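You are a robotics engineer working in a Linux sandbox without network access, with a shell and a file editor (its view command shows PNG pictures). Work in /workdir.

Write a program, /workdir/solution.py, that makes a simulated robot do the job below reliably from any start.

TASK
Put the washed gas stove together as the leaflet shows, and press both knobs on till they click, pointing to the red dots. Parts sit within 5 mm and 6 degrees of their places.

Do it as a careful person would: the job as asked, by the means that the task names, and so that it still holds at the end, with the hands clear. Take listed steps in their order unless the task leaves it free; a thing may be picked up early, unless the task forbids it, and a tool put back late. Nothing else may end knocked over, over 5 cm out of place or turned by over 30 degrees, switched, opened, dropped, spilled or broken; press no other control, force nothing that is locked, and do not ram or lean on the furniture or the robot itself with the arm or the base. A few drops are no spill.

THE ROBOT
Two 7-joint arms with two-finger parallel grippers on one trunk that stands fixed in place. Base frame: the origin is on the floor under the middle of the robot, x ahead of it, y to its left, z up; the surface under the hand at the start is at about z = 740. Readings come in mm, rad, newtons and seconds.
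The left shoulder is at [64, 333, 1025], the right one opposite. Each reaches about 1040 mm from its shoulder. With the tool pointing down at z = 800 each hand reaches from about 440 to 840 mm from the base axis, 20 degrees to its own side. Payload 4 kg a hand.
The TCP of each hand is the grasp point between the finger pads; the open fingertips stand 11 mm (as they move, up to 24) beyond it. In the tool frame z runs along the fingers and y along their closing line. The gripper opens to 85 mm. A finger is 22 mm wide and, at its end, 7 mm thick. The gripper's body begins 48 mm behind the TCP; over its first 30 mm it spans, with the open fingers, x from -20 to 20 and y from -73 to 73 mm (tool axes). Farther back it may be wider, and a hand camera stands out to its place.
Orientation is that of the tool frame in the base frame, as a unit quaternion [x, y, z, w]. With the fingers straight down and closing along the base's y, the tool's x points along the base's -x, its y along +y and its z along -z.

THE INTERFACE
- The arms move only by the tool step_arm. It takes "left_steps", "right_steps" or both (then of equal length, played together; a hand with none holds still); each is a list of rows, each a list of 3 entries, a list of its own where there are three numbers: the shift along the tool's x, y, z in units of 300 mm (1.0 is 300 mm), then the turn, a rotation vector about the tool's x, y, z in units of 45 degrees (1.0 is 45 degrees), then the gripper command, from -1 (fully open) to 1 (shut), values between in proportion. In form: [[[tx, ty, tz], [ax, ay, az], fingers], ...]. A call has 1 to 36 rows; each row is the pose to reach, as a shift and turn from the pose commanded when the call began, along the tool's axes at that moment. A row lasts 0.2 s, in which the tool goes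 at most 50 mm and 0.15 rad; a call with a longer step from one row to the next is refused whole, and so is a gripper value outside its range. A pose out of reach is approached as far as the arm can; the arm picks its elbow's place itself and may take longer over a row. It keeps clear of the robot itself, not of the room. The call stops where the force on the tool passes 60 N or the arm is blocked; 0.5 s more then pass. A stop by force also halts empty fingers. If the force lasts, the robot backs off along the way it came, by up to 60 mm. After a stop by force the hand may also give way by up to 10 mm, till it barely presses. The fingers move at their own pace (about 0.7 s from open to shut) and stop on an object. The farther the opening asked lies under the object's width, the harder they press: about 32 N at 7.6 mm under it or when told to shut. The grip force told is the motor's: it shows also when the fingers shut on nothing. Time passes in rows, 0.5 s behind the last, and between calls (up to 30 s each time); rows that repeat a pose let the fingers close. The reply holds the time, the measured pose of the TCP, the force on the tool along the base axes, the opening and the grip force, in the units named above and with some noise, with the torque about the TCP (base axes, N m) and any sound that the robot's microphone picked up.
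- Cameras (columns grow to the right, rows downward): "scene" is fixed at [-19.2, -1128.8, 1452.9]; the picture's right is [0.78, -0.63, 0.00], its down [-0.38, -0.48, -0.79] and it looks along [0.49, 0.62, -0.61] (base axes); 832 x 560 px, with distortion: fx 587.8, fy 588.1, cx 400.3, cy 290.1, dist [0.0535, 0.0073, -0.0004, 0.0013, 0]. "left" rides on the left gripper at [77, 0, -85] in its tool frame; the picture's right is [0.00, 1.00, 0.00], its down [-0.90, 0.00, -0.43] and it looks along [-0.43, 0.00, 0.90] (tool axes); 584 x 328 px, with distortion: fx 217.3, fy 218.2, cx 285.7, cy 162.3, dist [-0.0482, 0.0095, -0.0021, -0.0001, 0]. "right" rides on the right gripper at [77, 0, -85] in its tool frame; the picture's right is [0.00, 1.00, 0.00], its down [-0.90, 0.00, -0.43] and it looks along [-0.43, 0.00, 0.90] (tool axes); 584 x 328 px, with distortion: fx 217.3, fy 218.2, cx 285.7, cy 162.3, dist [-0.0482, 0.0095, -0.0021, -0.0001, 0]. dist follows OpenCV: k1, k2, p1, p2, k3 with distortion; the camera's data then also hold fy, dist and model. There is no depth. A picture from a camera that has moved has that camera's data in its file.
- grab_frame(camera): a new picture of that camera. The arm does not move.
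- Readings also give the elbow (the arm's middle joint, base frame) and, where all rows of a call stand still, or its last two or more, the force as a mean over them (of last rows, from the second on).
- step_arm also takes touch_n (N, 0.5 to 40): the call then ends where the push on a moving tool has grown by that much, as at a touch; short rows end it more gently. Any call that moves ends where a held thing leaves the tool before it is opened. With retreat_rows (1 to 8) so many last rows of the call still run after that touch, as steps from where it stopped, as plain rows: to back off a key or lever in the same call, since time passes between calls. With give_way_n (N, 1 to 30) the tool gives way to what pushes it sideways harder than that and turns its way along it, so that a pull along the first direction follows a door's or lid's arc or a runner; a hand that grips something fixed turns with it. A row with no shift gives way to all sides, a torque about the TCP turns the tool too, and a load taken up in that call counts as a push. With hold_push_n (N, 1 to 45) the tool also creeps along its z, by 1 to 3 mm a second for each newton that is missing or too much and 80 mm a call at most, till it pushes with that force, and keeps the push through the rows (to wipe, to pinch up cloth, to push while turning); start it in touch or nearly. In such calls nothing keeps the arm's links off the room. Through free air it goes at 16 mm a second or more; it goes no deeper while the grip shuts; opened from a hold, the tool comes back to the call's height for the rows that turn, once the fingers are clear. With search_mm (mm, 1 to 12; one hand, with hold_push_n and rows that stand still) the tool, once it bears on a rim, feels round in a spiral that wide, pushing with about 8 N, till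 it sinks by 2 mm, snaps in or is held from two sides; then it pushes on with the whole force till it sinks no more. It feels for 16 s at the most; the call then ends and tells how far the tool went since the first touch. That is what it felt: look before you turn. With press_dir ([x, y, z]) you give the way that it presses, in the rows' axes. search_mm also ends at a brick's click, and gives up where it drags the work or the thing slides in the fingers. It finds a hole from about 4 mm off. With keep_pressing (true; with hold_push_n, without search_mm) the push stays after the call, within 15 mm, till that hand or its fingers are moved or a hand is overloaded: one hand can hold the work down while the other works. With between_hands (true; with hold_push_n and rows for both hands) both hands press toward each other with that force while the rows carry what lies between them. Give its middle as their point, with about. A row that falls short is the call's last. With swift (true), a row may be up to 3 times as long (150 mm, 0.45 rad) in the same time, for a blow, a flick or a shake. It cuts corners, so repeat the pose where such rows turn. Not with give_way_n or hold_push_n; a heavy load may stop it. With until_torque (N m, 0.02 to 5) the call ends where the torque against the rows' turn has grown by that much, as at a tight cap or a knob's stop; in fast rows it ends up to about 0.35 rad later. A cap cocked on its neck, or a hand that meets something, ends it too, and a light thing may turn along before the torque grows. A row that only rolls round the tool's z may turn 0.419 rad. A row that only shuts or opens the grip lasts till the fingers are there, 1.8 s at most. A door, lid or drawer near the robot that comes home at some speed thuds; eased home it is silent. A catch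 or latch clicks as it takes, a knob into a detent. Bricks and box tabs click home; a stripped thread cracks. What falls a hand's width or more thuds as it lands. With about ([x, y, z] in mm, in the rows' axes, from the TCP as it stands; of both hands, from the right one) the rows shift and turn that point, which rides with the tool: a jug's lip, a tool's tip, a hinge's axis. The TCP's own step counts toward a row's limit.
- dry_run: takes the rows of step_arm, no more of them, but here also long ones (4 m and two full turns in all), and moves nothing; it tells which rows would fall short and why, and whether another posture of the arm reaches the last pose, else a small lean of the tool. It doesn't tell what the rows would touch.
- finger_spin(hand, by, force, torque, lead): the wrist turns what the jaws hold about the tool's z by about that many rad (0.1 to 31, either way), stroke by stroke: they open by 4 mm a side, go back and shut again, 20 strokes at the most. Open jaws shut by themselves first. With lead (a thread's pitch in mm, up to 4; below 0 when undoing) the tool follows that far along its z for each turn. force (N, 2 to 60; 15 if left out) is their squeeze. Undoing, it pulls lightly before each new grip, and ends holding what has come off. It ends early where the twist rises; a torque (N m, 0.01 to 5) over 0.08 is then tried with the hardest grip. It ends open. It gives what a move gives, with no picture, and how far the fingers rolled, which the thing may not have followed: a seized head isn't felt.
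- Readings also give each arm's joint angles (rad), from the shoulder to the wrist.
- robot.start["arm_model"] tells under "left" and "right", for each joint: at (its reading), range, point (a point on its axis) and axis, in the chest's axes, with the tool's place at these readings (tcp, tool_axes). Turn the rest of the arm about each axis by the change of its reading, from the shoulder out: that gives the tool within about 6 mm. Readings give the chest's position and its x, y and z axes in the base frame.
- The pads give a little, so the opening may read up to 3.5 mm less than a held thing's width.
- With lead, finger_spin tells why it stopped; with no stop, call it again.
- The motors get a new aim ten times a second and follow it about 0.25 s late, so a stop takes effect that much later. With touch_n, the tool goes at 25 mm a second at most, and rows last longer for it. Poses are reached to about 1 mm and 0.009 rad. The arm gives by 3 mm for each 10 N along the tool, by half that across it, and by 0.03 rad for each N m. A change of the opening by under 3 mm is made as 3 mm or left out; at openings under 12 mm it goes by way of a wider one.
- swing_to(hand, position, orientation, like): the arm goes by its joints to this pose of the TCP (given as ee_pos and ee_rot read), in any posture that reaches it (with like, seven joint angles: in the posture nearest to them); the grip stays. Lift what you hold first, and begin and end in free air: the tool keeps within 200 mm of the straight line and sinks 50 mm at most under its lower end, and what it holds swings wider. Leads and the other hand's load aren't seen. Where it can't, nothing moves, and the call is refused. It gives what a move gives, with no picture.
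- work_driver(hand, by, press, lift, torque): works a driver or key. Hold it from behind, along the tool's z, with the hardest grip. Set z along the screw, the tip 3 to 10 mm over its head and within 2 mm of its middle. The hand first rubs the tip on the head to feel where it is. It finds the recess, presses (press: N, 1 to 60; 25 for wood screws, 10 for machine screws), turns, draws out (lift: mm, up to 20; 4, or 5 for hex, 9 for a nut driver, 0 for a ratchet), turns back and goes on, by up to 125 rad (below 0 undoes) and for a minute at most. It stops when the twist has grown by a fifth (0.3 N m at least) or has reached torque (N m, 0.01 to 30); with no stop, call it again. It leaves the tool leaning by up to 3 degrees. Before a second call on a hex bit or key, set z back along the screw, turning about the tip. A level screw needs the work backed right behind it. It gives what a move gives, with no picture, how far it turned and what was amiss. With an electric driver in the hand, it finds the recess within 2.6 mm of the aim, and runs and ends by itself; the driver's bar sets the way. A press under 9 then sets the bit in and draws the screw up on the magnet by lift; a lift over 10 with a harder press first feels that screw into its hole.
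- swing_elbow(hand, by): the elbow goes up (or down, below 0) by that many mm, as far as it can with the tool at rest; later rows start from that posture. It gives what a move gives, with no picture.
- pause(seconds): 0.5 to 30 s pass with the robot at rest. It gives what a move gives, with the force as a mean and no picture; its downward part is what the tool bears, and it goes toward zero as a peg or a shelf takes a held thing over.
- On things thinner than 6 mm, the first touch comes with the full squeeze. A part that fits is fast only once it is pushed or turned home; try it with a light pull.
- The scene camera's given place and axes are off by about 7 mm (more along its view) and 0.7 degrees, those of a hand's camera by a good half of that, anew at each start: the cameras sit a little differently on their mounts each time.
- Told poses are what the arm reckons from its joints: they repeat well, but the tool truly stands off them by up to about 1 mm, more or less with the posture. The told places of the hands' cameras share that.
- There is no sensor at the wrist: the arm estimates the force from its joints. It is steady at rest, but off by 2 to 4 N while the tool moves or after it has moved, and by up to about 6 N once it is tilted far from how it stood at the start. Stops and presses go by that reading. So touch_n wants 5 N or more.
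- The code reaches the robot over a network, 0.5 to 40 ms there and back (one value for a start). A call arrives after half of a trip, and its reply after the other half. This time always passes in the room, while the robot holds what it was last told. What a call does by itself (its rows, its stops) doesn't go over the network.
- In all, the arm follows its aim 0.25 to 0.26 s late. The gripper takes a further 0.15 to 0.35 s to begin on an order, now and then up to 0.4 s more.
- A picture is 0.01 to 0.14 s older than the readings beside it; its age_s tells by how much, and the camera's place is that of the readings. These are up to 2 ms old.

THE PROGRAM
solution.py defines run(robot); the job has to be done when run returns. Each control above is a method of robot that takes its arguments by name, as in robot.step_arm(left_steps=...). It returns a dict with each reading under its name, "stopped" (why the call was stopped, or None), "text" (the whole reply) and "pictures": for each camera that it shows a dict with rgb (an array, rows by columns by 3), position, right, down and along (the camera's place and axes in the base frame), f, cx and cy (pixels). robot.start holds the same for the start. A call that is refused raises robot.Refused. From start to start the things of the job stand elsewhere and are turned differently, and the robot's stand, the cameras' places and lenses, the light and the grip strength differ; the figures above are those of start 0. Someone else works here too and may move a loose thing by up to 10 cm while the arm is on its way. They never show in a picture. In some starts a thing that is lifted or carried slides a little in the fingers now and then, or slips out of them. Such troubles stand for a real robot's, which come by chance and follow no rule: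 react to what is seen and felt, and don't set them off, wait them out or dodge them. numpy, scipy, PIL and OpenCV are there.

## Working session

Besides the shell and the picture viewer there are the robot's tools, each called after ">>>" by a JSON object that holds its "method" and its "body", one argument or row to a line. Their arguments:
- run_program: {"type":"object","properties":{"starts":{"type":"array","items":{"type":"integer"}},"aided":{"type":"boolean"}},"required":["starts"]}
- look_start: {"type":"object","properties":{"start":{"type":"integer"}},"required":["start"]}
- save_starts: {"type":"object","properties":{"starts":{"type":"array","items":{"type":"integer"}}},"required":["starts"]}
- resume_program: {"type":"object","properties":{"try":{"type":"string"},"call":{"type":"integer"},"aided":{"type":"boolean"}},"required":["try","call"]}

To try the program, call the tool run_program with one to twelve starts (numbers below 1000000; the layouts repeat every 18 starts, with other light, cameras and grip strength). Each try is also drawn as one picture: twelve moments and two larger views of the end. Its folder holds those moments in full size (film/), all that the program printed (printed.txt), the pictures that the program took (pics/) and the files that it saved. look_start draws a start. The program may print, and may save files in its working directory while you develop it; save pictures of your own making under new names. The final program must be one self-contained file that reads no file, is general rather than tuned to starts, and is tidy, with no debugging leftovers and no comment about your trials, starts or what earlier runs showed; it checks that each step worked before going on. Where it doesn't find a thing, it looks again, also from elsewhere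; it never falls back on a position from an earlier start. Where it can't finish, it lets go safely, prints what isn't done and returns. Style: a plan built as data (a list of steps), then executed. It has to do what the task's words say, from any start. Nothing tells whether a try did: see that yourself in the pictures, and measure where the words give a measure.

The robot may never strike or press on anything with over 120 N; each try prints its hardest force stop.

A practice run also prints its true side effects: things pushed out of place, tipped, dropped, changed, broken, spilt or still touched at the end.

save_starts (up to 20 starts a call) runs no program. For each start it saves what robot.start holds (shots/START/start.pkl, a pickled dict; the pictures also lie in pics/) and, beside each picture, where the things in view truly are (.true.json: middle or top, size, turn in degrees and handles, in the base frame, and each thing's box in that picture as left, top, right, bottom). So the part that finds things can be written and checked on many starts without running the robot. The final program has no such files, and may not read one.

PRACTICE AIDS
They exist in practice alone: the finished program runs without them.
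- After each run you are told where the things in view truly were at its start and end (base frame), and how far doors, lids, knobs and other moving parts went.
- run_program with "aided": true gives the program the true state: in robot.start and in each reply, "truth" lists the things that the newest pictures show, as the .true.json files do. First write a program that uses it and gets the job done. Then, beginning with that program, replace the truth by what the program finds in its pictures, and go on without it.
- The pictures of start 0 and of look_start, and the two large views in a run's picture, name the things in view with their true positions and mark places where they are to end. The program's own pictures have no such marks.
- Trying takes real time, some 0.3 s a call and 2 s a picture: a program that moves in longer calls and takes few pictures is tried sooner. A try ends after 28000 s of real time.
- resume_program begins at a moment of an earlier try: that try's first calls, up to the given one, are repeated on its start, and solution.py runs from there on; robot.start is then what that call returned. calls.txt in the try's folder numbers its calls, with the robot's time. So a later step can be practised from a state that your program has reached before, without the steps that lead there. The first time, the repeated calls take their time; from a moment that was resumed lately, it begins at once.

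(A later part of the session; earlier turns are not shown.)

```bash
cd /workdir && md5sum solution.py dev/solution_v2.py && wc -l src/*.py && diff -ru /tmp/src_v2 src | head -700
```

```text
77503888040b84c4f313af7f32e1fd4b  solution.py
77503888040b84c4f313af7f32e1fd4b  dev/solution_v2.py
   85 src/a_head.py
   53 src/b_shapes.py
  103 src/c_parts.py
  360 src/d_see.py
  166 src/e_arm.py
  612 src/f_job.py
 1379 total
diff -ru /tmp/src_v2/c_parts.py src/c_parts.py
--- /tmp/src_v2/c_parts.py	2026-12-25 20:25:22.021655608 +0000
+++ src/c_parts.py	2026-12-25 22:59:19.507338191 +0000
@@ -1,6 +1,9 @@
 
 # ----------------------------------------------------------------------------- the things
 
+ANY_LEAN = (-64, 40)    # as far as the wrist and the camera let the hand lean over the counter
+
+
 @dataclass(frozen=True)
 class Grip:
     """Where the fingers take a part."""
@@ -10,7 +13,7 @@
     beside: float = 0.0     # from the part's axis, along the closing line
     ahead: float = 0.0      # from the part's axis, away from the camera
     step: float = 15.0      # the hand may be turned against the part in such steps
-    lean: float = 0.0       # and may lean by so much
+    leans: tuple = (0, 0)   # and may lean between these
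     play: tuple = (0.6, 0.3, 5, 0.2, 1, 0.3)        # how far the part is apt to slide in this grip
 
 
@@ -31,6 +34,7 @@
     marks: Outline = None   # edges that tell its yaw
     period: float = 0.0     # after such a turn it looks the same; 0 if it is round
     shell: Outline = None   # the edges that stand out on its seat, if not all of them do
+    holes: np.ndarray = None    # points among the small holes that only its upper side has
 
     @property
     def outline(self):
@@ -49,18 +53,19 @@
 def burner_head(name, r):
     return Kind(name, r, 26, rim([(r - 0.1, 25.5)], ANY) + bore([(r - 4.2, 24.3)], LIGHT),
                 "grey", spots(25, 0.4 * r, r - 2.5), 0.5, posts(26 * Z, r),
-                Grip(2 * r, 2 * r + 20, tips=13, lean=40), seat=2.5, entry=11.5, aside=48)
+                Grip(2 * r, 2 * r + 20, tips=13, leans=ANY_LEAN), seat=2.5, entry=11.5, aside=48)
 
 
 def burner_cap(name, r):
     return Kind(name, r, 20, rim([(r + 0.4, 13.2), (0.8 * r, 16)], GOLD),
                 "gold", spots(15, 0.8 * r), 0.68, posts(20 * Z, r),
-                Grip(2 * r, 2 * r + 20, tips=4, lean=40), seat=22.5, entry=28.5, aside=58)
+                Grip(2 * r, 2 * r + 20, tips=4, leans=ANY_LEAN), seat=22.5, entry=28.5, aside=58,
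+                holes=spots(19, *np.linspace(0.2 * r, 0.55 * r, 8), step=6))
 
 
 DRIP_TRAY = Kind("drip tray", 62, 13, rim([(62.2, 12.7)], ANY, 75) + bore([(22.3, 1.4)], ANY),
                  "grey", spots(2, 32, 48), 0.58, posts(spots(13, 60, step=12), 3),
-                 Grip(5, 20, tips=4.5, beside=59.4, lean=8, play=(0.3, 0.2, 1.2, 5, 1, 0.2)),
+                 Grip(5, 20, tips=4.5, beside=59.4, leans=(-8, 8), play=(0.3, 0.2, 1.2, 5, 1, 0.2)),
                  seat=0, entry=11.5, shell=bore([(60.7, 12.7)], LIGHT, 75))
 LARGE_HEAD, SMALL_HEAD = burner_head("large burner head", 28.5), burner_head("small burner head", 23)
 LARGE_CAP, SMALL_CAP = burner_cap("large burner cap", 29.5), burner_cap("small burner cap", 24)
@@ -69,12 +74,12 @@
 SUPPORT = Kind("pan support", 80, 52, RING + bore([(64.9, 1.2), (64.9, 8)], DARK),
                "black", spots(6, 68), 0.5,
                np.vstack([posts(spots(8, 68, step=12), 4), posts(spots(52, 40, 52, 64, 76, step=90), 5)]),
-               Grip(4, 24, tips=34, ahead=50, step=90, lean=24, play=(0.8, 0.3, 4, 1, 8, 0.4)),
+               Grip(4, 24, tips=34, ahead=50, step=90, leans=(-24, 24), play=(0.8, 0.3, 4, 1, 8, 0.4)),
                seat=0, entry=13, marks=ARMS, period=90, shell=RING + ARMS)
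 KNOB = Kind("knob", 18, 24, rim([(17.7, 0), (17.7, 12)], DARK), "black", spots(8, 12), 0.7, posts(24 * Z, 18),
             Grip(10, 26, tips=15, step=360), seat=2.5, entry=15, aside=24,
             marks=spoke(0.0, 4.5, 15, [(1.75, 24)], LIGHT), period=360)
-KNOB_BY_BASE = Grip(35, 55, tips=3.5, lean=40)
+KNOB_BY_BASE = Grip(35, 55, tips=3.5, leans=ANY_LEAN)
 KINDS = (DRIP_TRAY, LARGE_HEAD, SMALL_HEAD, LARGE_CAP, SMALL_CAP, SUPPORT, KNOB)
 
 # The stove's frame lies on its top, midway between the sockets, with x to the back.
diff -ru /tmp/src_v2/d_see.py src/d_see.py
--- /tmp/src_v2/d_see.py	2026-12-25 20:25:22.021697742 +0000
+++ src/d_see.py	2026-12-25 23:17:46.934925237 +0000
@@ -23,7 +23,7 @@
 def hand_points(gap):
     """Points all over the hand, its camera and the wrist (tool frame)."""
     camera = np.array([(x, y, z) for x in (58, 98) for y in (-48, 48) for z in (-74, -110)], float)
-    wrist = np.concatenate([48 * heading(np.arange(0.0, 360, 60)) + z * Z for z in (-80, -300)])
+    wrist = np.concatenate([48 * heading(np.arange(0.0, 360, 60)) + z * Z for z in (-80, -140, -300)])
     points = []
     for solid in hand_solids(gap) + [camera, wrist]:
         a, b = np.triu_indices(len(solid))
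@@ -133,6 +133,12 @@
         row, col, free = self.cells(self.pixels(points))
         return (self.colours[colour][row, col] & free).sum(-1) / np.maximum(free.sum(-1), 3)
 
+    def shows_holes(self, points):
+        """Whether small dark spots lie among these points."""
+        dips = cv2.morphologyEx(self.tones[..., LIGHT], cv2.MORPH_BLACKHAT, np.ones((7, 7), np.uint8)) / self.level
+        row, col, _ = self.cells(self.pixels(points))
+        return np.percentile(dips[row, col], 98) > 0.095
+
     def nearest_edges(self, outline, uv, normal, reach):
         """The strongest fitting edge within reach along each normal, and a weight for it."""
         steps = np.arange(-reach - 0.75, reach + 0.76, 0.25)
diff -ru /tmp/src_v2/e_arm.py src/e_arm.py
--- /tmp/src_v2/e_arm.py	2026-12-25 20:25:22.021615352 +0000
+++ src/e_arm.py	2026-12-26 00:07:14.317606991 +0000
@@ -14,6 +14,8 @@
 
 
 DOWN = np.diag([-1.0, 1.0, -1.0])
+HOME = Pose(np.array([420.0, -480, 1120]), DOWN)
+USUAL_POSTURE = (0, 0.4, 0, 1.5, 0, 1.4, 0)
 SHOULDER = np.array([62.0, -331, 1025])
 WRIST_LENGTH = 310.0
 WRIST_REACH = 712.0
@@ -79,8 +81,12 @@
 
     def _steps(self, poses):
         back, fingers = self.pose.inverse(), float(np.clip(1 - 2 * self.opening / 85, -1, 1))
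-        rows = [[(step.p / 300).tolist(), (Rotation.from_matrix(step.R).as_rotvec(degrees=True) / 45).tolist(),
-                 fingers] for step in (back @ pose for pose in poses)]
+        rows, last = [], np.zeros(3)
+        for step in (back @ pose for pose in poses):
+            spin = Rotation.from_matrix(step.R).as_rotvec(degrees=True)
+            past_half_turn = np.linalg.norm(spin - last) > 180
+            last = spin * (1 - 360 / np.linalg.norm(spin)) if past_half_turn else spin
+            rows.append([(step.p / 300).tolist(), (last / 45).tolist(), fingers])
         return {self.side + "_steps": rows}
 
     def play(self, poses, **options):
@@ -102,16 +108,37 @@
         for goal in goals:
             poses += interpolate(last, [goal], pace, 7.5) + [goal]
             last = goal
-        for rows in (poses, [last]):
-            stopped = self.play(rows + [last] * 2)
+        for _ in range(2):
+            stopped = self.play(poses + [last] * 2)
             if stopped:
                 raise Mishap(f"the arm was stopped: {stopped}")
             short = np.linalg.norm(self.pose.p - last.p)
             if not 3 <= short <= 30:
                 break
+            poses = interpolate(self.pose, [last], pace, 7.5)
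         if short > 8:
             raise Mishap("the arm fell short of its goal")
 
+    def swing(self, goal, posture=USUAL_POSTURE):
+        """Go to a pose by the joints, and end in about this posture."""
+        self.reply = self.robot.swing_to(hand=self.side, position=goal.p.tolist(), like=list(posture),
+                                         orientation=Rotation.from_matrix(goal.R).as_quat().tolist())
+        if self.reply["stopped"]:
+            raise Mishap(f"the arm was stopped: {self.reply['stopped']}")
+
+    def rise(self, height):
+        """Go up to this height, or as far as the arm can."""
+        if self.pose.p[2] < height:
+            high = self.pose.shifted((height - self.pose.p[2]) * Z)
+            self.play(interpolate(self.pose, [high], 45, 7.5) + [high] * 2)
+
+    def unwind(self):
+        """Take up the usual posture again, high over the counter, if the shoulder or the wrist has turned over."""
+        joints = self.reply[self.side + "_joint angles"]
+        if joints[1] < -0.25 or joints[5] < 0:
+            self.rise(HOME.p[2])
+            self.swing(HOME)
+
     def settle(self, goal, pace=15.0):
         """Go to a pose nearby and take out what the joints leave over."""
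         for _ in range(3):
diff -ru /tmp/src_v2/f_job.py src/f_job.py
--- /tmp/src_v2/f_job.py	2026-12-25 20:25:22.021387916 +0000
+++ src/f_job.py	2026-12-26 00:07:14.318365531 +0000
@@ -2,6 +2,13 @@
 # ----------------------------------------------------------------------------- the job
 
 LEVEL = 4.0     # a part that slants less than this counts as upright
+PARKED = hand_pose([330, 330, 1100], 45)        # the left hand, out of the way
+
+# To pass a part on, the hands face each other with their fingers crossed and their elbows up, clear of the side wall.
+GIVING = Pose(np.array([400.0, -260, 1010]), turn(X, 90) @ turn(Z, 135) @ DOWN)
+TAKING = turn(X, 180) @ GIVING.R
+GIVING_POSTURE = (-0.6, 0.85, 0, 2.0, -1.0, 1.7, 0.55)
+TAKING_POSTURE = (0.5, 0.85, 0, 2.0, -2.1, 1.5, 2.15)
 
 
 class Load:
@@ -16,6 +23,7 @@
         shift = self.measure(view, (6, 0.01, 0.01, 0.01, 0.01, 0.01))[0]
         self.held = self.held.shifted((shift if abs(shift) > 2 else shift / 2) * X)
         self.at_rest = self.measure(view, grip.play)
+        self.upside_down = kind.holes is not None and not view.shows_holes((view.tool @ self.pose).at(kind.holes))
 
     def after(self, slide):
         return self.pads @ Pose(np.zeros(3)).nudged(slide) @ self.held
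@@ -106,7 +114,7 @@
     def room(self, tool, opening, but=None):
         """The least distance of the hand from anything."""
         points, things = tool.at(hand_points(opening)), self.obstacles(but)
-        things = things[apart(things[:, :3], tool.p) < 260]
+        things = things[apart(things[:, :3], tool.p) < 340]
         beside = apart(points[:, None], things[:, :3]) - things[:, 3]
         return min(np.maximum(beside, points[:, 2:] - things[:, 2]).min(initial=99),
                    np.maximum(self.off_stove(points), points[:, 2] - self.stove.p[2] + 8).min(),
@@ -153,15 +161,18 @@
         return None
 
     def effort(self, tool):
-        """What speaks against a pose of the hand: a long turn, a yaw near the wrist's stops, a slant."""
+        """What speaks against a pose of the hand: a long turn, a slant, a wrist near its stops or stretched out."""
         yaw = hand_yaw(tool)
-        return (abs(yaw - hand_yaw(self.arm.pose)) / 120 + max(0, 10 - yaw, yaw - 190) / 40
-                + Pose(tool.p, tool.R @ DOWN).slant / 6)
+        outward = tool.R[:, 2] @ heading(bearing(tool.at(-WRIST_LENGTH * Z) - SHOULDER))
+        return (abs(yaw - hand_yaw(self.arm.pose)) / 120 + Pose(tool.p, tool.R @ DOWN).slant / 6
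+                + max(0, 10 - yaw, yaw - 190) / 40 + 10 * max(0, abs(outward) - 0.3))
 
     # --- finding
 
     def park(self):
-        self.idle_arm.move([hand_pose([330, 330, 1100], 0)])
+        if np.linalg.norm(self.idle_arm.pose.p - PARKED.p) > 10:
+            self.idle_arm.rise(950)
+            self.idle_arm.swing(PARKED)
 
     def learn_stove(self):
         """Find the stove, and use it to learn how the camera really sits on the hand."""
@@ -216,16 +227,20 @@
     def look_round(self, spot, kind):
         """Look at a place from all sides for a part that may lean or lie on its side; returns what is found."""
         target, views = np.r_[spot[:2], max(spot[2], self.stove.p[2] - 25)], []
-        for yaw in np.clip(bearing(spot - SHOULDER) + np.array([250, 170, 90, 10]), *YAW_RANGE):
-            goal = self.lookout(target, 225, yaw, (12, 0, -12))
-            if self.arm.can_reach(self.route(goal)):
-                views.append(self.look_from(goal))
-        levels = [z for z, near in ((self.tray_z, self.off_stove(spot) > -100),
-                                    (self.stove.p[2] + 8, self.off_stove(spot) < 100)) if near]
-        found = distinct(find_askew(views, kind, [np.r_[spot[:2], z] for z in levels], 150))
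-        trace("round", locals())
+        places = [np.r_[spot[:2], z] for z, near in ((self.tray_z, self.off_stove(spot) > -100),
+                                                     (self.stove.p[2] + 8, self.off_stove(spot) < 100)) if near]
         fitted = [pose.p for (other, _), pose in self.fitted.items() if other is kind]
-        return self.note([s for s in found if all(apart(p, s.pose.p) > 15 for p in fitted)])
+        for yaws in ((250, 170, 90, 10), (-30, 50, 130, 210)):
+            for yaw in np.clip(bearing(spot - SHOULDER) + np.array(yaws), *YAW_RANGE):
+                goal = self.lookout(target, 225, yaw, (12, 0, -12))
+                if self.arm.can_reach(self.route(goal)):
+                    views.append(self.look_from(goal))
+            found = [s for s in distinct(find_askew(views, kind, places, 150))
+                     if all(apart(p, s.pose.p) > 15 for p in fitted)]
+            trace("round", locals())
+            if found:
+                break
+        return self.note(found)
 
     def note(self, seen):
         """Let fresh sightings take the place of older ones of the same things."""
@@ -270,11 +285,12 @@
     # --- picking
 
     def choose_grasp(self, part, grip):
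-        """The tool's pose for taking a part, or None. A strong lean gives the camera a poor view of it."""
-        ways = product(np.arange(0.0, 360, grip.step), np.arange(-grip.lean, grip.lean + 1, 8),
+        """The tool's pose for taking a part, or None. A strong lean gives a poor view, or needs much room later."""
+        ways = product(np.arange(0.0, 360, grip.step), np.arange(grip.leans[0], grip.leans[1] + 1, 8),
                        (1, -1) if grip.beside else (1,))
-        tools = [(lean, grasp_pose(part.pose, grip, yaw, lean, side)) for yaw, lean, side in ways]
-        return self.first_feasible([(self.effort(tool) + max(0, lean - 24) / 2, tool) for lean, tool in tools],
+        tools = [(max(0, lean - 24, -40 - lean) / 2, grasp_pose(part.pose, grip, yaw, lean, side))
+                 for yaw, lean, side in ways]
+        return self.first_feasible([(self.effort(tool) + cost, tool) for cost, tool in tools],
                                    grip.opening, lambda tool: [backed_off(tool), tool, tool.shifted(30 * Z)], but=part)
 
     def size_up(self, part):
@@ -293,6 +309,17 @@
         spin = (part.pose.inverse() @ pose).yaw
         return pose.spun((wrap(spin, kind.period) if kind.period else 0) - spin)
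 
+    def grasp(self, kind, grip, pose, tool):
+        """Go down round a part and shut the fingers; returns the load."""
+        if self.arm.feel(tool, 9) and np.linalg.norm(self.arm.pose.p - tool.p) > 3:
+            raise Mishap(f"the fingers met something beside the {kind.name}")
+        self.arm.fingers(0)
+        view = self.arm.look()
+        load = Load(kind, grip, pose.shifted(((view.tool.p - tool.p) @ tool.R[:, 1]) * tool.R[:, 1]), view)
+        if abs(self.arm.gap - grip.width) >= 3 or not load.follow(view):
+            raise Mishap(f"the fingers missed the {kind.name}")
+        return load
+
     def pick(self, part, grip):
         kind, tool = part.kind, self.choose_grasp(part, grip)
         if tool is None:
@@ -302,20 +329,12 @@
         pose = self.size_up(part)
         tool = pose @ part.pose.inverse() @ tool
         self.arm.move([backed_off(tool, 40)])
-        if self.arm.feel(tool, 9) and np.linalg.norm(self.arm.pose.p - tool.p) > 3:
-            self.arm.move([backed_off(tool)], 15)
-            raise Mishap(f"the fingers met something beside the {kind.name}")
-        self.arm.fingers(0)
-        load = None
-        if abs(self.arm.gap - grip.width) < 3:
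-            view = self.arm.look()
-            load = Load(kind, grip, pose.shifted(((view.tool.p - tool.p) @ tool.R[:, 1]) * tool.R[:, 1]), view)
-        if not load or not load.follow(view):
+        try:
+            self.load, self.left_at = self.grasp(kind, grip, pose, tool), None
+        except Mishap:
             self.arm.fingers(grip.opening)
             self.arm.move([backed_off(tool)], 15)
-            raise Mishap(f"the fingers missed the {kind.name}")
-        self.load, self.left_at = load, None
-        trace("load", locals())
+            raise
         self.loose.remove(part)
         if kind is DRIP_TRAY and self.off_stove(pose.p) > 0:
             self.vacated.append(pose.p)
@@ -419,14 +438,18 @@
         self.arm.fingers(opening)
         self.arm.move([tool.shifted(25 * Z)], 8)
 
+    def free_places(self, kind, sides):
+        """Places with room for a part on these sides of the stove, the best first."""
+        things = self.obstacles()
+        places = ([p for p in self.vacated if np.sign(self.stove.inverse().at(p)[1]) in sides]
+                  + [self.beside_stove(side, x, y) for side in sides for x in (-60, 0) for y in (380, 450)])
+        places.sort(key=lambda p: apart(p, self.arm.pose.p) + 300 * all(p is not v for v in self.vacated))
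+        return [p for p in places if (apart(things[:, :3], p) - things[:, 3]).min() > kind.radius + 20]
+
     def set_down(self):
         """Put the load down on a free place that the arm reaches well, a knob turned so that it is easily taken."""
-        kind, things = self.load.kind, self.obstacles()
-        places = self.vacated + [self.beside_stove(side, x, y) for side in (LEFT, RIGHT)
-                                 for x in (-60, 0) for y in (380, 450)]
-        places.sort(key=lambda p: apart(p, self.arm.pose.p) + 300 * all(p is not v for v in self.vacated))
-        goals = (self.choose_placing(level_pose(p, 30), step, 25) for p in places
-                 if (apart(things[:, :3], p) - things[:, 3]).min() > kind.radius + 20
+        kind = self.load.kind
+        goals = (self.choose_placing(level_pose(p, 30), step, 25) for p in self.free_places(kind, (LEFT, RIGHT))
                  for step in ((360, 15) if kind is KNOB and self.can_turn_to(level_pose(p, 30)) else (15,)))
         goal = next(filter(None, goals), None)
         if goal is None:
@@ -435,6 +458,7 @@
         self.load.follow(self.arm.look())
         self.arm.feel((goal @ self.load.pose.inverse()).shifted(-8 * Z), 6, pace=3)
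         self.let_go()
+        self.arm.unwind()
 
     def can_turn_to(self, place):
         return 0 < hand_yaw(place @ self.load.pose.inverse()) < 230
@@ -463,6 +487,9 @@
             self.fetch(part)
             part = self.locate(kind, side)
         self.pick(part, kind.grip)
+        if self.load.upside_down:
+            self.turn_over()
+            raise Mishap(f"the {kind.name} had to be turned over")
         self.place(side)
         if not self.seated(kind, side):
             raise Mishap(f"the {kind.name} does not show on its seat")
@@ -473,6 +500,37 @@
         self.pick(part, KNOB_BY_BASE if part.kind is KNOB else part.kind.grip)
         self.set_down()
 
+    def turn_over(self):
+        """Pass the load to the left hand, which takes it from the other side and puts it down."""
+        kind, grip, other = self.load.kind, self.load.kind.grip, self.idle_arm
+        rests = [grasp_pose(level_pose(p), grip, 90, 0, 1) for p in self.free_places(kind, (LEFT,))]
+        rest = next((tool for tool in rests if self.room(tool, grip.opening) > 2), None)
+        if rest is None:
+            raise Mishap(f"there is no room to put the {kind.name} down")
+        self.travel(HOME)
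+        self.arm.swing(GIVING, GIVING_POSTURE)
+        self.check_load()
+        middle = (self.arm.pose @ self.load.pose).at(kind.height / 2 * Z)
+        tool = backed_off(Pose(middle, TAKING), grip.tips + tip_length(grip.width) - kind.height / 2)
+        other.fingers(grip.opening)
+        other.swing(backed_off(tool), TAKING_POSTURE)
+        other.feel(tool, 9)
+        other.fingers(0)
+        trace("hand", locals())
+        if abs(other.gap - grip.width) >= 3:
+            other.fingers(grip.opening)
+            other.move([backed_off(tool)], 15)
+            raise Mishap(f"the left hand missed the {kind.name}")
+        self.load, self.left_at = None, np.r_[rest.p[:2], self.tray_z]
+        self.arm.fingers(grip.opening)
+        self.arm.move([backed_off(GIVING)], 15)
+        self.arm.swing(HOME)
+        other.swing(rest.shifted(200 * Z))
+        other.move([rest.shifted(25 * Z)], 30)
+        other.feel(rest.shifted(-8 * Z), 6, pace=3)
+        trace("hand", locals())
+        other.fingers(grip.opening)
+
     def confirm(self, kind, side):
         """Look whether later work has left a part in its place, and fit it again if not."""
         if (kind, side) in self.fitted and not self.seated(kind, side):
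@@ -481,14 +539,16 @@
             self.fit(kind, side)
 
     def recover(self):
-        """After a mishap: take stock of what the hand holds."""
+        """After a mishap: take stock of what the hand holds, empty it and set the arm straight."""
         self.setbacks += 1
+        self.park()
         if self.load and not self.holding():
             p = self.arm.pose.at(self.load.pose.p)
             self.left_at = np.r_[p[:2], self.stove.p[2] if self.off_stove(p) < 0 else self.tray_z]
             self.load = None
         if self.load:
             self.set_down()
+        self.arm.unwind()
 
     def withdraw(self):
         if self.load:
```

```bash
cd /workdir && cat src/f_job.py
```

```text
# ----------------------------------------------------------------------------- the job

LEVEL = 4.0     # a part that slants less than this counts as upright
PARKED = hand_pose([330, 330, 1100], 45)        # the left hand, out of the way

# To pass a part on, the hands face each other with their fingers crossed and their elbows up, clear of the side wall.
GIVING = Pose(np.array([400.0, -260, 1010]), turn(X, 90) @ turn(Z, 135) @ DOWN)
TAKING = turn(X, 180) @ GIVING.R
GIVING_POSTURE = (-0.6, 0.85, 0, 2.0, -1.0, 1.7, 0.55)
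TAKING_POSTURE = (0.5, 0.85, 0, 2.0, -2.1, 1.5, 2.15)


class Load:
    """A part in the fingers. A slide is a shift (ahead, left, up) and a turn about the pads."""

    def __init__(self, kind, grip, pose, view):
        """The view shows the part in the shut fingers while it still stands at about this pose."""
        self.kind, self.grip = kind, grip
        pads = Pose(view.tool.at((tip_length(grip.width) - 4) * Z), pose.R).spun(hand_yaw(pose.inverse() @ view.tool))
        self.pads, self.held = view.tool.inverse() @ pads, pads.inverse() @ pose
        self.slide = self.at_rest = np.zeros(6)
        shift = self.measure(view, (6, 0.01, 0.01, 0.01, 0.01, 0.01))[0]
        self.held = self.held.shifted((shift if abs(shift) > 2 else shift / 2) * X)
        self.at_rest = self.measure(view, grip.play)
        self.upside_down = kind.holes is not None and not view.shows_holes((view.tool @ self.pose).at(kind.holes))

    def after(self, slide):
        return self.pads @ Pose(np.zeros(3)).nudged(slide) @ self.held

    @property
    def pose(self):
        """In the tool's frame."""
        return self.after(self.slide)

    def measure(self, view, play):
        """The slide that fits the picture best, of those that the play makes likely."""
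        def choices(k, step):
            return step * np.arange(-int(3 * play[k] / step), int(3 * play[k] / step) + 1)

        shifts = np.array([(x, 0, z) for x in choices(0, 0.8) for z in choices(2, 0.8)])
        guesses = []
        for swing in [(a, b, 0) for a in choices(3, 2.0) for b in choices(4, 2.0)]:
            pose = view.tool @ self.after(np.r_[0, 0, 0, swing])
            slides = np.column_stack([shifts, np.tile(swing, (len(shifts), 1))])
            scores = (view.match(self.kind.outline, pose.p + shifts @ (view.tool @ self.pads).R.T, pose.R)
                      - 0.05 * np.linalg.norm(slides / play, axis=1))
            guesses.append((scores.max(), slides[scores.argmax()]))
        fits = [adjust(lambda x: [(view, None, self.kind.outline, view.tool @ self.after(x))], play, start)
                for start in (self.slide + self.at_rest, max(guesses, key=lambda guess: guess[0])[1])]
        return max(fits, key=lambda x: self.score(view, x) - 0.03 * np.linalg.norm(x / play))

    def score(self, view, slide):
        return Sighting(self.kind, view.tool @ self.after(slide), view).score

    def follow(self, view):
        """Take note if the part has slid; returns whether it shows in the fingers."""
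        slide = self.measure(view, self.grip.play)
        score = self.score(view, slide)
        if score > self.score(view, self.slide + self.at_rest) + 0.1:
            self.slide = slide - self.at_rest
        return score > 0.55 * self.kind.sure


def grasp_pose(part, grip, yaw, lean, side):
    """The tool's pose for one way of taking a part."""
    sine = np.sin(np.radians(lean))
    tips = (heading(yaw) * (grip.ahead + 12 * sine) + heading(yaw + 90) * side * grip.beside
            + (grip.tips + 11 * abs(sine)) * Z)
    return part @ hand_pose(tips, yaw, lean) @ Pose(-tip_length(grip.width) * Z)


def backed_off(tool, by=65.0):
    return tool @ Pose(-by * Z)


def ahead_of(tool):
    """The level direction in which the camera looks."""
    return heading(hand_yaw(tool))


class Job:
    def __init__(self, robot):
        self.arm, self.idle_arm = Arm(robot, "right"), Arm(robot, "left")
        self.stove = None
        self.loose = []         # sightings of the parts that still lie about
        self.fitted = {}        # (kind, side): pose
        self.vacated = []       # roomy places that a part was taken from
        self.load = None
        self.left_at = None     # where a part left the fingers without being checked
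        self.setbacks = 0       # with the part that is being fitted

    # --- the room

    @property
    def tray_z(self):
        return self.stove.p[2] - STOVE_HEIGHT + TRAY_FLOOR

    def off_stove(self, points):
        """Level distance from the stove's body; below zero over it."""
        return (np.abs(self.stove.inverse().at(points)[..., :2] - STOVE_MIDDLE) - STOVE_HALF).max(-1)

    def off_leaflet(self, points):
        q = self.stove.inverse().at(points)
        return np.maximum(np.abs(q[..., 1]) - LEAFLET_HALF,
                          LEAFLET_FROM + (q[..., 2] + STOVE_HEIGHT) / LEAFLET_RISE - q[..., 0])

    def obstacles(self, but=None):
        """Posts (x, y, top, radius) of all that stands about."""
        things = ([(STOVE_BULK, self.stove)] + [(kind.bulk, pose) for (kind, _), pose in self.fitted.items()]
                  + [(s.kind.bulk, s.pose) for s in self.loose if s is not but])
        return np.vstack([np.column_stack([pose.at(bulk[:, :3]), bulk[:, 3]]) for bulk, pose in things])

    def room(self, tool, opening, but=None):
        """The least distance of the hand from anything."""
        points, things = tool.at(hand_points(opening)), self.obstacles(but)
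        things = things[apart(things[:, :3], tool.p) < 340]
        beside = apart(points[:, None], things[:, :3]) - things[:, 3]
        return min(np.maximum(beside, points[:, 2:] - things[:, 2]).min(initial=99),
                   np.maximum(self.off_stove(points), points[:, 2] - self.stove.p[2] + 8).min(),
                   self.off_leaflet(points).min(), points[:, 2].min() - self.tray_z + 10)

    # --- getting about

    def raised(self, tool):
        """The pose lifted until the hand and its load pass over everything on the stove."""
        points = hand_points(self.load.grip.width if self.load else 0.0)
        if self.load:
            points = np.vstack([points, self.load.pose.at(spots(0, self.load.kind.radius))])
        return within_reach(tool.shifted(max(0.0, self.obstacles()[:, 2].max() + 20 - tool.at(points)[:, 2].min()) * Z))

    def route(self, goal):
        """Up, across in front of the leaflet, and down."""
        start, end = self.raised(self.arm.pose), self.raised(goal)
        way = [start] if np.linalg.norm(start.p - self.arm.pose.p) > 3 else []
        if apart(start.p, end.p) > 100:
            between = interpolate(start, [end], 20, 180)
            places = self.stove.inverse().at([pose.p for pose in between])
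            near = np.flatnonzero((np.abs(places[:, 1]) < LEAFLET_HALF + 70) & (places[:, 0] > 55))
            for k in sorted({near[0], near[-1]}) if len(near) else []:
                way.append(between[k].shifted((55 - places[k, 0]) * self.stove.R[:, 0]))
        return way + [end] + ([goal] if np.linalg.norm(end.p - goal.p) > 0.1 else [])

    def travel(self, goal):
        self.arm.move(self.route(goal), 30 if self.load else 45)

    def first_feasible(self, options, opening, path, but=None):
        """Of (cost, tool pose) options the cheapest with room for the hand and within the arm's reach."""
        rated = []
        for cost, tool in sorted(options, key=lambda option: option[0]):
            if len(rated) >= 8 and cost > min(r[0] for r in rated):
                break
            yaw, stops = hand_yaw(tool), path(tool)
            if YAW_RANGE[0] <= yaw <= YAW_RANGE[1] and all(apart(within_reach(q).p, q.p) < 0.01 for q in stops):
                room = self.room(tool, opening, but)
                if room > 2:
                    rated.append((cost + 0.5 * max(0, 10 - room), tool, stops))
        for _, tool, stops in sorted(rated, key=lambda r: r[0])[:8]:
            if self.arm.can_reach(self.route(stops[0]) + stops[1:]):
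                return tool
        return None

    def effort(self, tool):
        """What speaks against a pose of the hand: a long turn, a slant, a wrist near its stops or stretched out."""
        yaw = hand_yaw(tool)
        outward = tool.R[:, 2] @ heading(bearing(tool.at(-WRIST_LENGTH * Z) - SHOULDER))
        return (abs(yaw - hand_yaw(self.arm.pose)) / 120 + Pose(tool.p, tool.R @ DOWN).slant / 6
                + max(0, 10 - yaw, yaw - 190) / 40 + 10 * max(0, abs(outward) - 0.3))

    # --- finding

    def park(self):
        if np.linalg.norm(self.idle_arm.pose.p - PARKED.p) > 10:
            self.idle_arm.rise(950)
            self.idle_arm.swing(PARKED)

    def learn_stove(self):
        """Find the stove, and use it to learn how the camera really sits on the hand."""
        self.arm.opening = 85
        for x, y in ((460, -390), (460, -150), (460, -630), (600, -390), (340, -390)):
            self.arm.move([within_reach(hand_pose([x, y, 1070], 0, -8))])
            views = [self.arm.look()]
            rough = find_stove(views[0])
            if rough:
                break
        else:
            raise Lost("the stove is not to be seen")
        for yaw, lean, angle in ((0, -25, 20), (0, 0, 12), (0, 20, 10), (90, -15, 24), (180, 0, 16), (180, 20, 12)):
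            self.arm.move([rough @ viewpoint(-20 * X, 220, yaw, lean, angle)])
            views.append(self.arm.look())
        self.stove, self.arm.mount = calibrate(views, rough)

    def lookout(self, spot, distance, yaw, leans=(-10, 0, 10, 20)):
        """A pose from which to see a place, with the first of these leans at which the arm gets about there."""
        for lean in leans:
            goal = viewpoint(spot, distance, yaw, lean, 20)
            if apart(within_reach(goal).p, goal.p) < 25:
                break
        goal = self.raised(goal)
        while self.room(goal, 85) < 20:
            goal = within_reach(goal.shifted(-15 * self.stove.R[:, 0] + 5 * Z))
        return goal

    def look_from(self, goal):
        self.arm.opening = 85
        self.travel(goal)
        return self.arm.look()

    def look_over(self, spot, distance, yaw=None):
        """Look down on a place and note the parts that stand upright on the counter there; returns those."""
        if yaw is None:
            yaw = 45 if self.stove.inverse().at(spot)[1] > -LEAFLET_HALF else 20
        view = self.look_from(self.lookout(spot, distance, yaw))
        eye, about = view.camera.p, Pose(np.r_[spot[:2], self.tray_z])

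        def in_view(grid):
            passing = grid + (eye - grid) * (self.stove.p[2] - self.tray_z) / (eye[2] - self.tray_z)
            return (self.off_stove(grid) > 0) & (self.off_stove(passing) > 0) & (self.off_leaflet(grid) > 0)

        wanted = {kind for kind, side in SEATS if (kind, side) not in self.fitted}
        seen = distinct([s for kind in wanted for s in candidates(view, kind, about, distance, where=in_view)
                         if s.score > kind.sure])
        self.loose = [s for s in self.loose if s.pose.slant > LEVEL or apart(s.pose.p, eye) > 200
                      or not view.sees(s.pose.at(s.kind.face)).all()]
        return self.note(seen)

    def look_round(self, spot, kind):
        """Look at a place from all sides for a part that may lean or lie on its side; returns what is found."""
        target, views = np.r_[spot[:2], max(spot[2], self.stove.p[2] - 25)], []
        places = [np.r_[spot[:2], z] for z, near in ((self.tray_z, self.off_stove(spot) > -100),
                                                     (self.stove.p[2] + 8, self.off_stove(spot) < 100)) if near]
        fitted = [pose.p for (other, _), pose in self.fitted.items() if other is kind]
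        for yaws in ((250, 170, 90, 10), (-30, 50, 130, 210)):
            for yaw in np.clip(bearing(spot - SHOULDER) + np.array(yaws), *YAW_RANGE):
                goal = self.lookout(target, 225, yaw, (12, 0, -12))
                if self.arm.can_reach(self.route(goal)):
                    views.append(self.look_from(goal))
            found = [s for s in distinct(find_askew(views, kind, places, 150))
                     if all(apart(p, s.pose.p) > 15 for p in fitted)]
            trace("round", locals())
            if found:
                break
        return self.note(found)

    def note(self, seen):
        """Let fresh sightings take the place of older ones of the same things."""
        def same(old, new):
            return apart(old.pose.p, new.pose.p) < (old.kind.radius if old.kind is new.kind else 15)

        self.loose = seen + [old for old in self.loose if not any(same(old, new) for new in seen)]
        return seen

    def beside_stove(self, side, x=20.0, y=420.0):
        return np.r_[self.stove.at([x, side * y, 0])[:2], self.tray_z]

    def survey(self):
        for side in (LEFT, RIGHT):
            self.look_over(self.beside_stove(side), 340, 90)

    def searches(self, kind, side, upset):
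        """Ever wider searches for a part, each as the spot looked at and the sightings made."""
        seat = self.seat(kind, side).p
        known = sorted((s.pose.p for s in self.loose if s.kind is kind), key=lambda p: apart(p, seat))
        for spot in known[:1] if self.left_at is None else [self.left_at]:
            if not upset:
                yield spot, self.look_over(spot, 250)
            yield spot, self.look_round(spot, kind)
        for x, y in ((20, 420), (20, 600), (20, 260)):
            for spot in (self.beside_stove(side, x, y), self.beside_stove(-side, x, y)):
                yield spot, self.look_over(spot, 340, 90)
        for way in (side, -side):
            for spot in (self.stove.at([-25, 115 * way, 0]), self.beside_stove(way, 0, 370)):
                yield spot, self.look_round(spot, kind)

    def locate(self, kind, side, upset=False):
        """A fresh sighting of a part; one that has been upset need not stand upright."""
        for spot, seen in self.searches(kind, side, upset):
            seen = [s for s in seen if s.kind is kind]
            if seen:
                part = min(seen, key=lambda s: apart(s.pose.p, spot))
                self.left_at = part.pose.p if upset else None
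                return part
        raise Lost(f"the {kind.name} is not to be seen")

    # --- picking

    def choose_grasp(self, part, grip):
        """The tool's pose for taking a part, or None. A strong lean gives a poor view, or needs much room later."""
        ways = product(np.arange(0.0, 360, grip.step), np.arange(grip.leans[0], grip.leans[1] + 1, 8),
                       (1, -1) if grip.beside else (1,))
        tools = [(max(0, lean - 24, -40 - lean) / 2, grasp_pose(part.pose, grip, yaw, lean, side))
                 for yaw, lean, side in ways]
        return self.first_feasible([(self.effort(tool) + cost, tool) for cost, tool in tools],
                                   grip.opening, lambda tool: [backed_off(tool), tool, tool.shifted(30 * Z)], but=part)

    def size_up(self, part):
        """The pose of a part, from its sighting and a second look from close by."""
        kind, view = part.kind, self.arm.look()
        near = candidates(view, kind, part.pose, 8, spacing=3)
        if not near or near[0].score < 0.85 * kind.sure or apart(near[0].pose.p, part.pose.p) > 6:
            raise Mishap(f"the {kind.name} is no longer where it was")
        pose = refine([part.view, view], kind.outline, near[0].pose, (3, 3, 3, 3, 3, 3))
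        trace("size", locals())
        for z in (self.tray_z, COUNTER_Z, self.stove.p[2]):
            if abs(pose.p[2] - z) < 3.3 and kind.radius * np.radians(pose.slant) < 3.4:
                upright = level_pose([*pose.p[:2], z], pose.yaw)
                pose = refine([part.view, view], kind.outline, upright, (2, 2, 0, 0, 0, 2))
                break
        spin = (part.pose.inverse() @ pose).yaw
        return pose.spun((wrap(spin, kind.period) if kind.period else 0) - spin)

    def grasp(self, kind, grip, pose, tool):
        """Go down round a part and shut the fingers; returns the load."""
        if self.arm.feel(tool, 9) and np.linalg.norm(self.arm.pose.p - tool.p) > 3:
            raise Mishap(f"the fingers met something beside the {kind.name}")
        self.arm.fingers(0)
        view = self.arm.look()
        load = Load(kind, grip, pose.shifted(((view.tool.p - tool.p) @ tool.R[:, 1]) * tool.R[:, 1]), view)
        if abs(self.arm.gap - grip.width) >= 3 or not load.follow(view):
            raise Mishap(f"the fingers missed the {kind.name}")
        return load

    def pick(self, part, grip):
        kind, tool = part.kind, self.choose_grasp(part, grip)
        if tool is None:
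            raise Mishap(f"there is no way to take the {kind.name}")
        self.arm.opening = grip.opening
        self.travel(backed_off(tool))
        pose = self.size_up(part)
        tool = pose @ part.pose.inverse() @ tool
        self.arm.move([backed_off(tool, 40)])
        try:
            self.load, self.left_at = self.grasp(kind, grip, pose, tool), None
        except Mishap:
            self.arm.fingers(grip.opening)
            self.arm.move([backed_off(tool)], 15)
            raise
        self.loose.remove(part)
        if kind is DRIP_TRAY and self.off_stove(pose.p) > 0:
            self.vacated.append(pose.p)
        self.arm.move([self.arm.pose.shifted(30 * Z)], 10)

    def holding(self):
        return self.load.grip.width - 3 < self.arm.gap

    def check_load(self):
        """Measure how the part sits in the fingers; returns the view."""
        kind, view = self.load.kind, self.arm.look()
        if not self.holding():
            raise Mishap(f"the {kind.name} slipped out of the fingers")
        shown = self.load.follow(view)
        trace("load", locals())
        if not shown:
            raise Mishap(f"the {kind.name} does not show in the fingers")
        return view

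    # --- placing

    def seat(self, kind, side):
        at = (STEM_AT if kind is KNOB else SOCKET_AT)[side] + kind.seat * Z
        return self.stove @ level_pose(at, 45 if kind is SUPPORT else 0)

    def choose_placing(self, place, step, lift):
        """The pose near place, turned in such steps, at which the load is best put down; or None."""
        back = self.load.pose.inverse()
        tools = [place.spun(yaw) @ back for yaw in np.arange(0.0, 360, step)]
        tool = self.first_feasible([(self.effort(t), t) for t in tools], self.load.grip.width + 14,
                                   lambda t: [t.shifted(lift * Z + self.load.kind.aside * ahead_of(t)), t])
        return tool and tool @ self.load.pose

    def aim(self, view, kind, side):
        """Where a part has to go, by what it goes on or round."""
        seat = self.seat(kind, side).p
        if kind is KNOB:
            outline, at = STEM, self.stove.at(STEM_AT[side])
        elif kind in (DRIP_TRAY, HEAD[side]):
            outline, at = SOCKET[side], self.stove.at(SOCKET_AT[side])
        else:
            below = DRIP_TRAY if kind is SUPPORT else HEAD[side]
            outline, at = below.shell or below.body, self.seat(below, side).p
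        found = [refine([view], outline, pose, (2, 2, 0, 0, 0, 0)) for pose in scan(view, outline, Pose(at), 6)]
        score = view.match(outline, found[0].p, found[0].R, strict=True) if found else 0
        trace("aim", locals())
        if score < 0.3:
            raise Mishap(f"the seat of the {kind.name} is not where it was")
        return seat + (found[0].p - at) * (0.6 if kind is SUPPORT else 1)

    def place(self, side):
        kind = self.load.kind
        caged = kind is CAP[side] and (SUPPORT, side) in self.fitted
        lift = (SUPPORT.height if caged else kind.entry) - kind.seat + 5
        goal = self.choose_placing(self.seat(kind, side), kind.period or 15, lift + 10)
        if goal is None:
            raise Mishap(f"there is no way to bring the {kind.name} to its seat")

        def tool(up, ahead=0.0):
            pose = goal @ self.load.pose.inverse()
            return pose.shifted(up * Z + ahead * ahead_of(pose))

        def down():
            return self.arm.pose.p[2] < tool(0).p[2] + 4

        self.travel(self.raised(tool(lift + 10, kind.aside)))
        self.check_load()
        self.arm.move([tool(lift + (10 if kind.aside else 2), kind.aside)], 15)
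        goal = Pose(self.aim(self.check_load(), kind, side), goal.R)
        for _ in range(3):
            self.arm.settle(tool(lift))
            self.check_load()
            if apart(self.arm.pose.p, tool(lift).p) < 0.8:
                break
        clicks = self.arm.clicks
        self.arm.feel(tool(-3), 6, pace=3)
        trace("down", locals())
        if not down() and kind.aside and self.holding():
            self.arm.push(10, 5, search_mm=4)
            trace("search", locals())
        if not down() or not self.holding():
            trouble = "did not go down on its seat"
        elif kind is KNOB and not self.press_home(clicks):
            trouble = "did not click"
        else:
            return self.let_go()
        self.arm.move([self.arm.pose.shifted((lift + 5) * Z)], 8)
        raise Mishap(f"the {kind.name} {trouble}")

    def press_home(self, clicks):
        """Press the load on firmly; returns whether it has clicked since the arm had counted so many clicks."""
        for force in (26, 36):
            self.arm.push(force, 10)
            if self.arm.clicks > clicks:
                return True
        return False

    def let_go(self):
        tool, self.left_at = self.arm.pose, self.arm.pose.at(self.load.pose.p)
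        opening, self.load = self.load.grip.width + 14, None
        self.arm.fingers(opening)
        self.arm.move([tool.shifted(25 * Z)], 8)

    def free_places(self, kind, sides):
        """Places with room for a part on these sides of the stove, the best first."""
        things = self.obstacles()
        places = ([p for p in self.vacated if np.sign(self.stove.inverse().at(p)[1]) in sides]
                  + [self.beside_stove(side, x, y) for side in sides for x in (-60, 0) for y in (380, 450)])
        places.sort(key=lambda p: apart(p, self.arm.pose.p) + 300 * all(p is not v for v in self.vacated))
        return [p for p in places if (apart(things[:, :3], p) - things[:, 3]).min() > kind.radius + 20]

    def set_down(self):
        """Put the load down on a free place that the arm reaches well, a knob turned so that it is easily taken."""
        kind = self.load.kind
        goals = (self.choose_placing(level_pose(p, 30), step, 25) for p in self.free_places(kind, (LEFT, RIGHT))
                 for step in ((360, 15) if kind is KNOB and self.can_turn_to(level_pose(p, 30)) else (15,)))
        goal = next(filter(None, goals), None)
        if goal is None:
            raise Mishap(f"there is no room to put the {kind.name} down")
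        self.travel((goal @ self.load.pose.inverse()).shifted(25 * Z))
        self.load.follow(self.arm.look())
        self.arm.feel((goal @ self.load.pose.inverse()).shifted(-8 * Z), 6, pace=3)
        self.let_go()
        self.arm.unwind()

    def can_turn_to(self, place):
        return 0 < hand_yaw(place @ self.load.pose.inverse()) < 230

    def shows_seated(self, view, kind, side):
        seat, outline = self.seat(kind, side), kind.shell or kind.outline
        fits = [refine([view], outline, pose, (2, 2, 0, 0, 0, 2)) for pose in [seat] + scan(view, outline, seat, 7)]
        scores = [view.match(outline, pose.p, pose.R, strict=True) for pose in fits]
        pose, score = fits[np.argmax(scores)], max(scores)
        trace("seat", locals())
        return (score > 0.7 * kind.sure and apart(pose.p, seat.p) < 4
                and (not kind.period or abs(wrap(pose.yaw - seat.yaw)) < 4))

    def seated(self, kind, side):
        """Look whether a part sits where it should; in doubt from a second side."""
        yaw = hand_yaw(self.arm.pose)
        for yaw, distance in ((yaw, 190), (yaw + (50 if yaw < 90 else -50), 220)):
            self.travel(self.raised(viewpoint(self.seat(kind, side).p, distance, yaw, 0, 14)))
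            if self.shows_seated(self.arm.look(), kind, side):
                return True
        return False

    def fit(self, kind, side):
        part = self.locate(kind, side, upset=self.left_at is not None or self.setbacks > 1)
        if part.pose.slant > LEVEL or (kind is KNOB and not self.choose_grasp(part, kind.grip)):
            self.fetch(part)
            part = self.locate(kind, side)
        self.pick(part, kind.grip)
        if self.load.upside_down:
            self.turn_over()
            raise Mishap(f"the {kind.name} had to be turned over")
        self.place(side)
        if not self.seated(kind, side):
            raise Mishap(f"the {kind.name} does not show on its seat")
        self.fitted[kind, side], self.left_at, self.setbacks = self.seat(kind, side), None, 0

    def fetch(self, part):
        """Stand a part upright within easy reach. Only an upright hand can take a knob by its bar."""
        self.pick(part, KNOB_BY_BASE if part.kind is KNOB else part.kind.grip)
        self.set_down()

    def turn_over(self):
        """Pass the load to the left hand, which takes it from the other side and puts it down."""
        kind, grip, other = self.load.kind, self.load.kind.grip, self.idle_arm
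        rests = [grasp_pose(level_pose(p), grip, 90, 0, 1) for p in self.free_places(kind, (LEFT,))]
        rest = next((tool for tool in rests if self.room(tool, grip.opening) > 2), None)
        if rest is None:
            raise Mishap(f"there is no room to put the {kind.name} down")
        self.travel(HOME)
        self.arm.swing(GIVING, GIVING_POSTURE)
        self.check_load()
        middle = (self.arm.pose @ self.load.pose).at(kind.height / 2 * Z)
        tool = backed_off(Pose(middle, TAKING), grip.tips + tip_length(grip.width) - kind.height / 2)
        other.fingers(grip.opening)
        other.swing(backed_off(tool), TAKING_POSTURE)
        other.feel(tool, 9)
        other.fingers(0)
        trace("hand", locals())
        if abs(other.gap - grip.width) >= 3:
            other.fingers(grip.opening)
            other.move([backed_off(tool)], 15)
            raise Mishap(f"the left hand missed the {kind.name}")
        self.load, self.left_at = None, np.r_[rest.p[:2], self.tray_z]
        self.arm.fingers(grip.opening)
        self.arm.move([backed_off(GIVING)], 15)
        self.arm.swing(HOME)
        other.swing(rest.shifted(200 * Z))
        other.move([rest.shifted(25 * Z)], 30)
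        other.feel(rest.shifted(-8 * Z), 6, pace=3)
        trace("hand", locals())
        other.fingers(grip.opening)

    def confirm(self, kind, side):
        """Look whether later work has left a part in its place, and fit it again if not."""
        if (kind, side) in self.fitted and not self.seated(kind, side):
            self.left_at = self.fitted.pop((kind, side)).p
        if (kind, side) not in self.fitted:
            self.fit(kind, side)

    def recover(self):
        """After a mishap: take stock of what the hand holds, empty it and set the arm straight."""
        self.setbacks += 1
        self.park()
        if self.load and not self.holding():
            p = self.arm.pose.at(self.load.pose.p)
            self.left_at = np.r_[p[:2], self.stove.p[2] if self.off_stove(p) < 0 else self.tray_z]
            self.load = None
        if self.load:
            self.set_down()
        self.arm.unwind()

    def withdraw(self):
        if self.load:
            self.set_down()
        if self.stove:
            self.travel(hand_pose(self.stove.at([-40, -150, 230]), 20))


# ----------------------------------------------------------------------------- the plan

SEATS = [(DRIP_TRAY, LEFT), (DRIP_TRAY, RIGHT), (LARGE_HEAD, LEFT), (SMALL_HEAD, RIGHT),
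         (LARGE_CAP, LEFT), (SMALL_CAP, RIGHT), (SUPPORT, LEFT), (SUPPORT, RIGHT), (KNOB, LEFT), (KNOB, RIGHT)]
ON_TOP = SEATS[4:]
SIDE_NAMES = {LEFT: "left", RIGHT: "right"}
PATIENCE = 6


@dataclass(frozen=True)
class Step:
    what: str
    action: object
    arguments: tuple = ()


LAST_STEP = Step("take the hand clear", Job.withdraw)


def make_plan():
    return ([Step("take the left hand out of the way", Job.park),
             Step("find the stove", Job.learn_stove),
             Step("look over the washed parts", Job.survey)]
            + [Step(f"fit the {kind.name} on the {SIDE_NAMES[side]}", Job.fit, (kind, side))
               for kind, side in SEATS]
            + [Step(f"check the {kind.name} on the {SIDE_NAMES[side]}", Job.confirm, (kind, side))
               for kind, side in ON_TOP]
            + [LAST_STEP])


def carry_out(job, step):
    """Try a step until it has worked or the patience is spent; returns whether it has worked."""
    spent = 0
    while spent < PATIENCE:
        try:
            if spent:
                job.recover()
            step.action(job, *step.arguments)
            return True
        except (Mishap, job.arm.robot.Refused) as trouble:
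            print(f"{step.what}: {trouble}")
            spent += getattr(trouble, "cost", 1)
    return False


def run(robot):
    job, plan = Job(robot), make_plan()
    for number, step in enumerate(plan):
        if not carry_out(job, step):
            undone = plan[number:-1] if carry_out(job, LAST_STEP) else plan[number:]
            print("Not done:", "; ".join(left.what for left in undone) or "nothing")
            return
    print("The stove is put together.")
```

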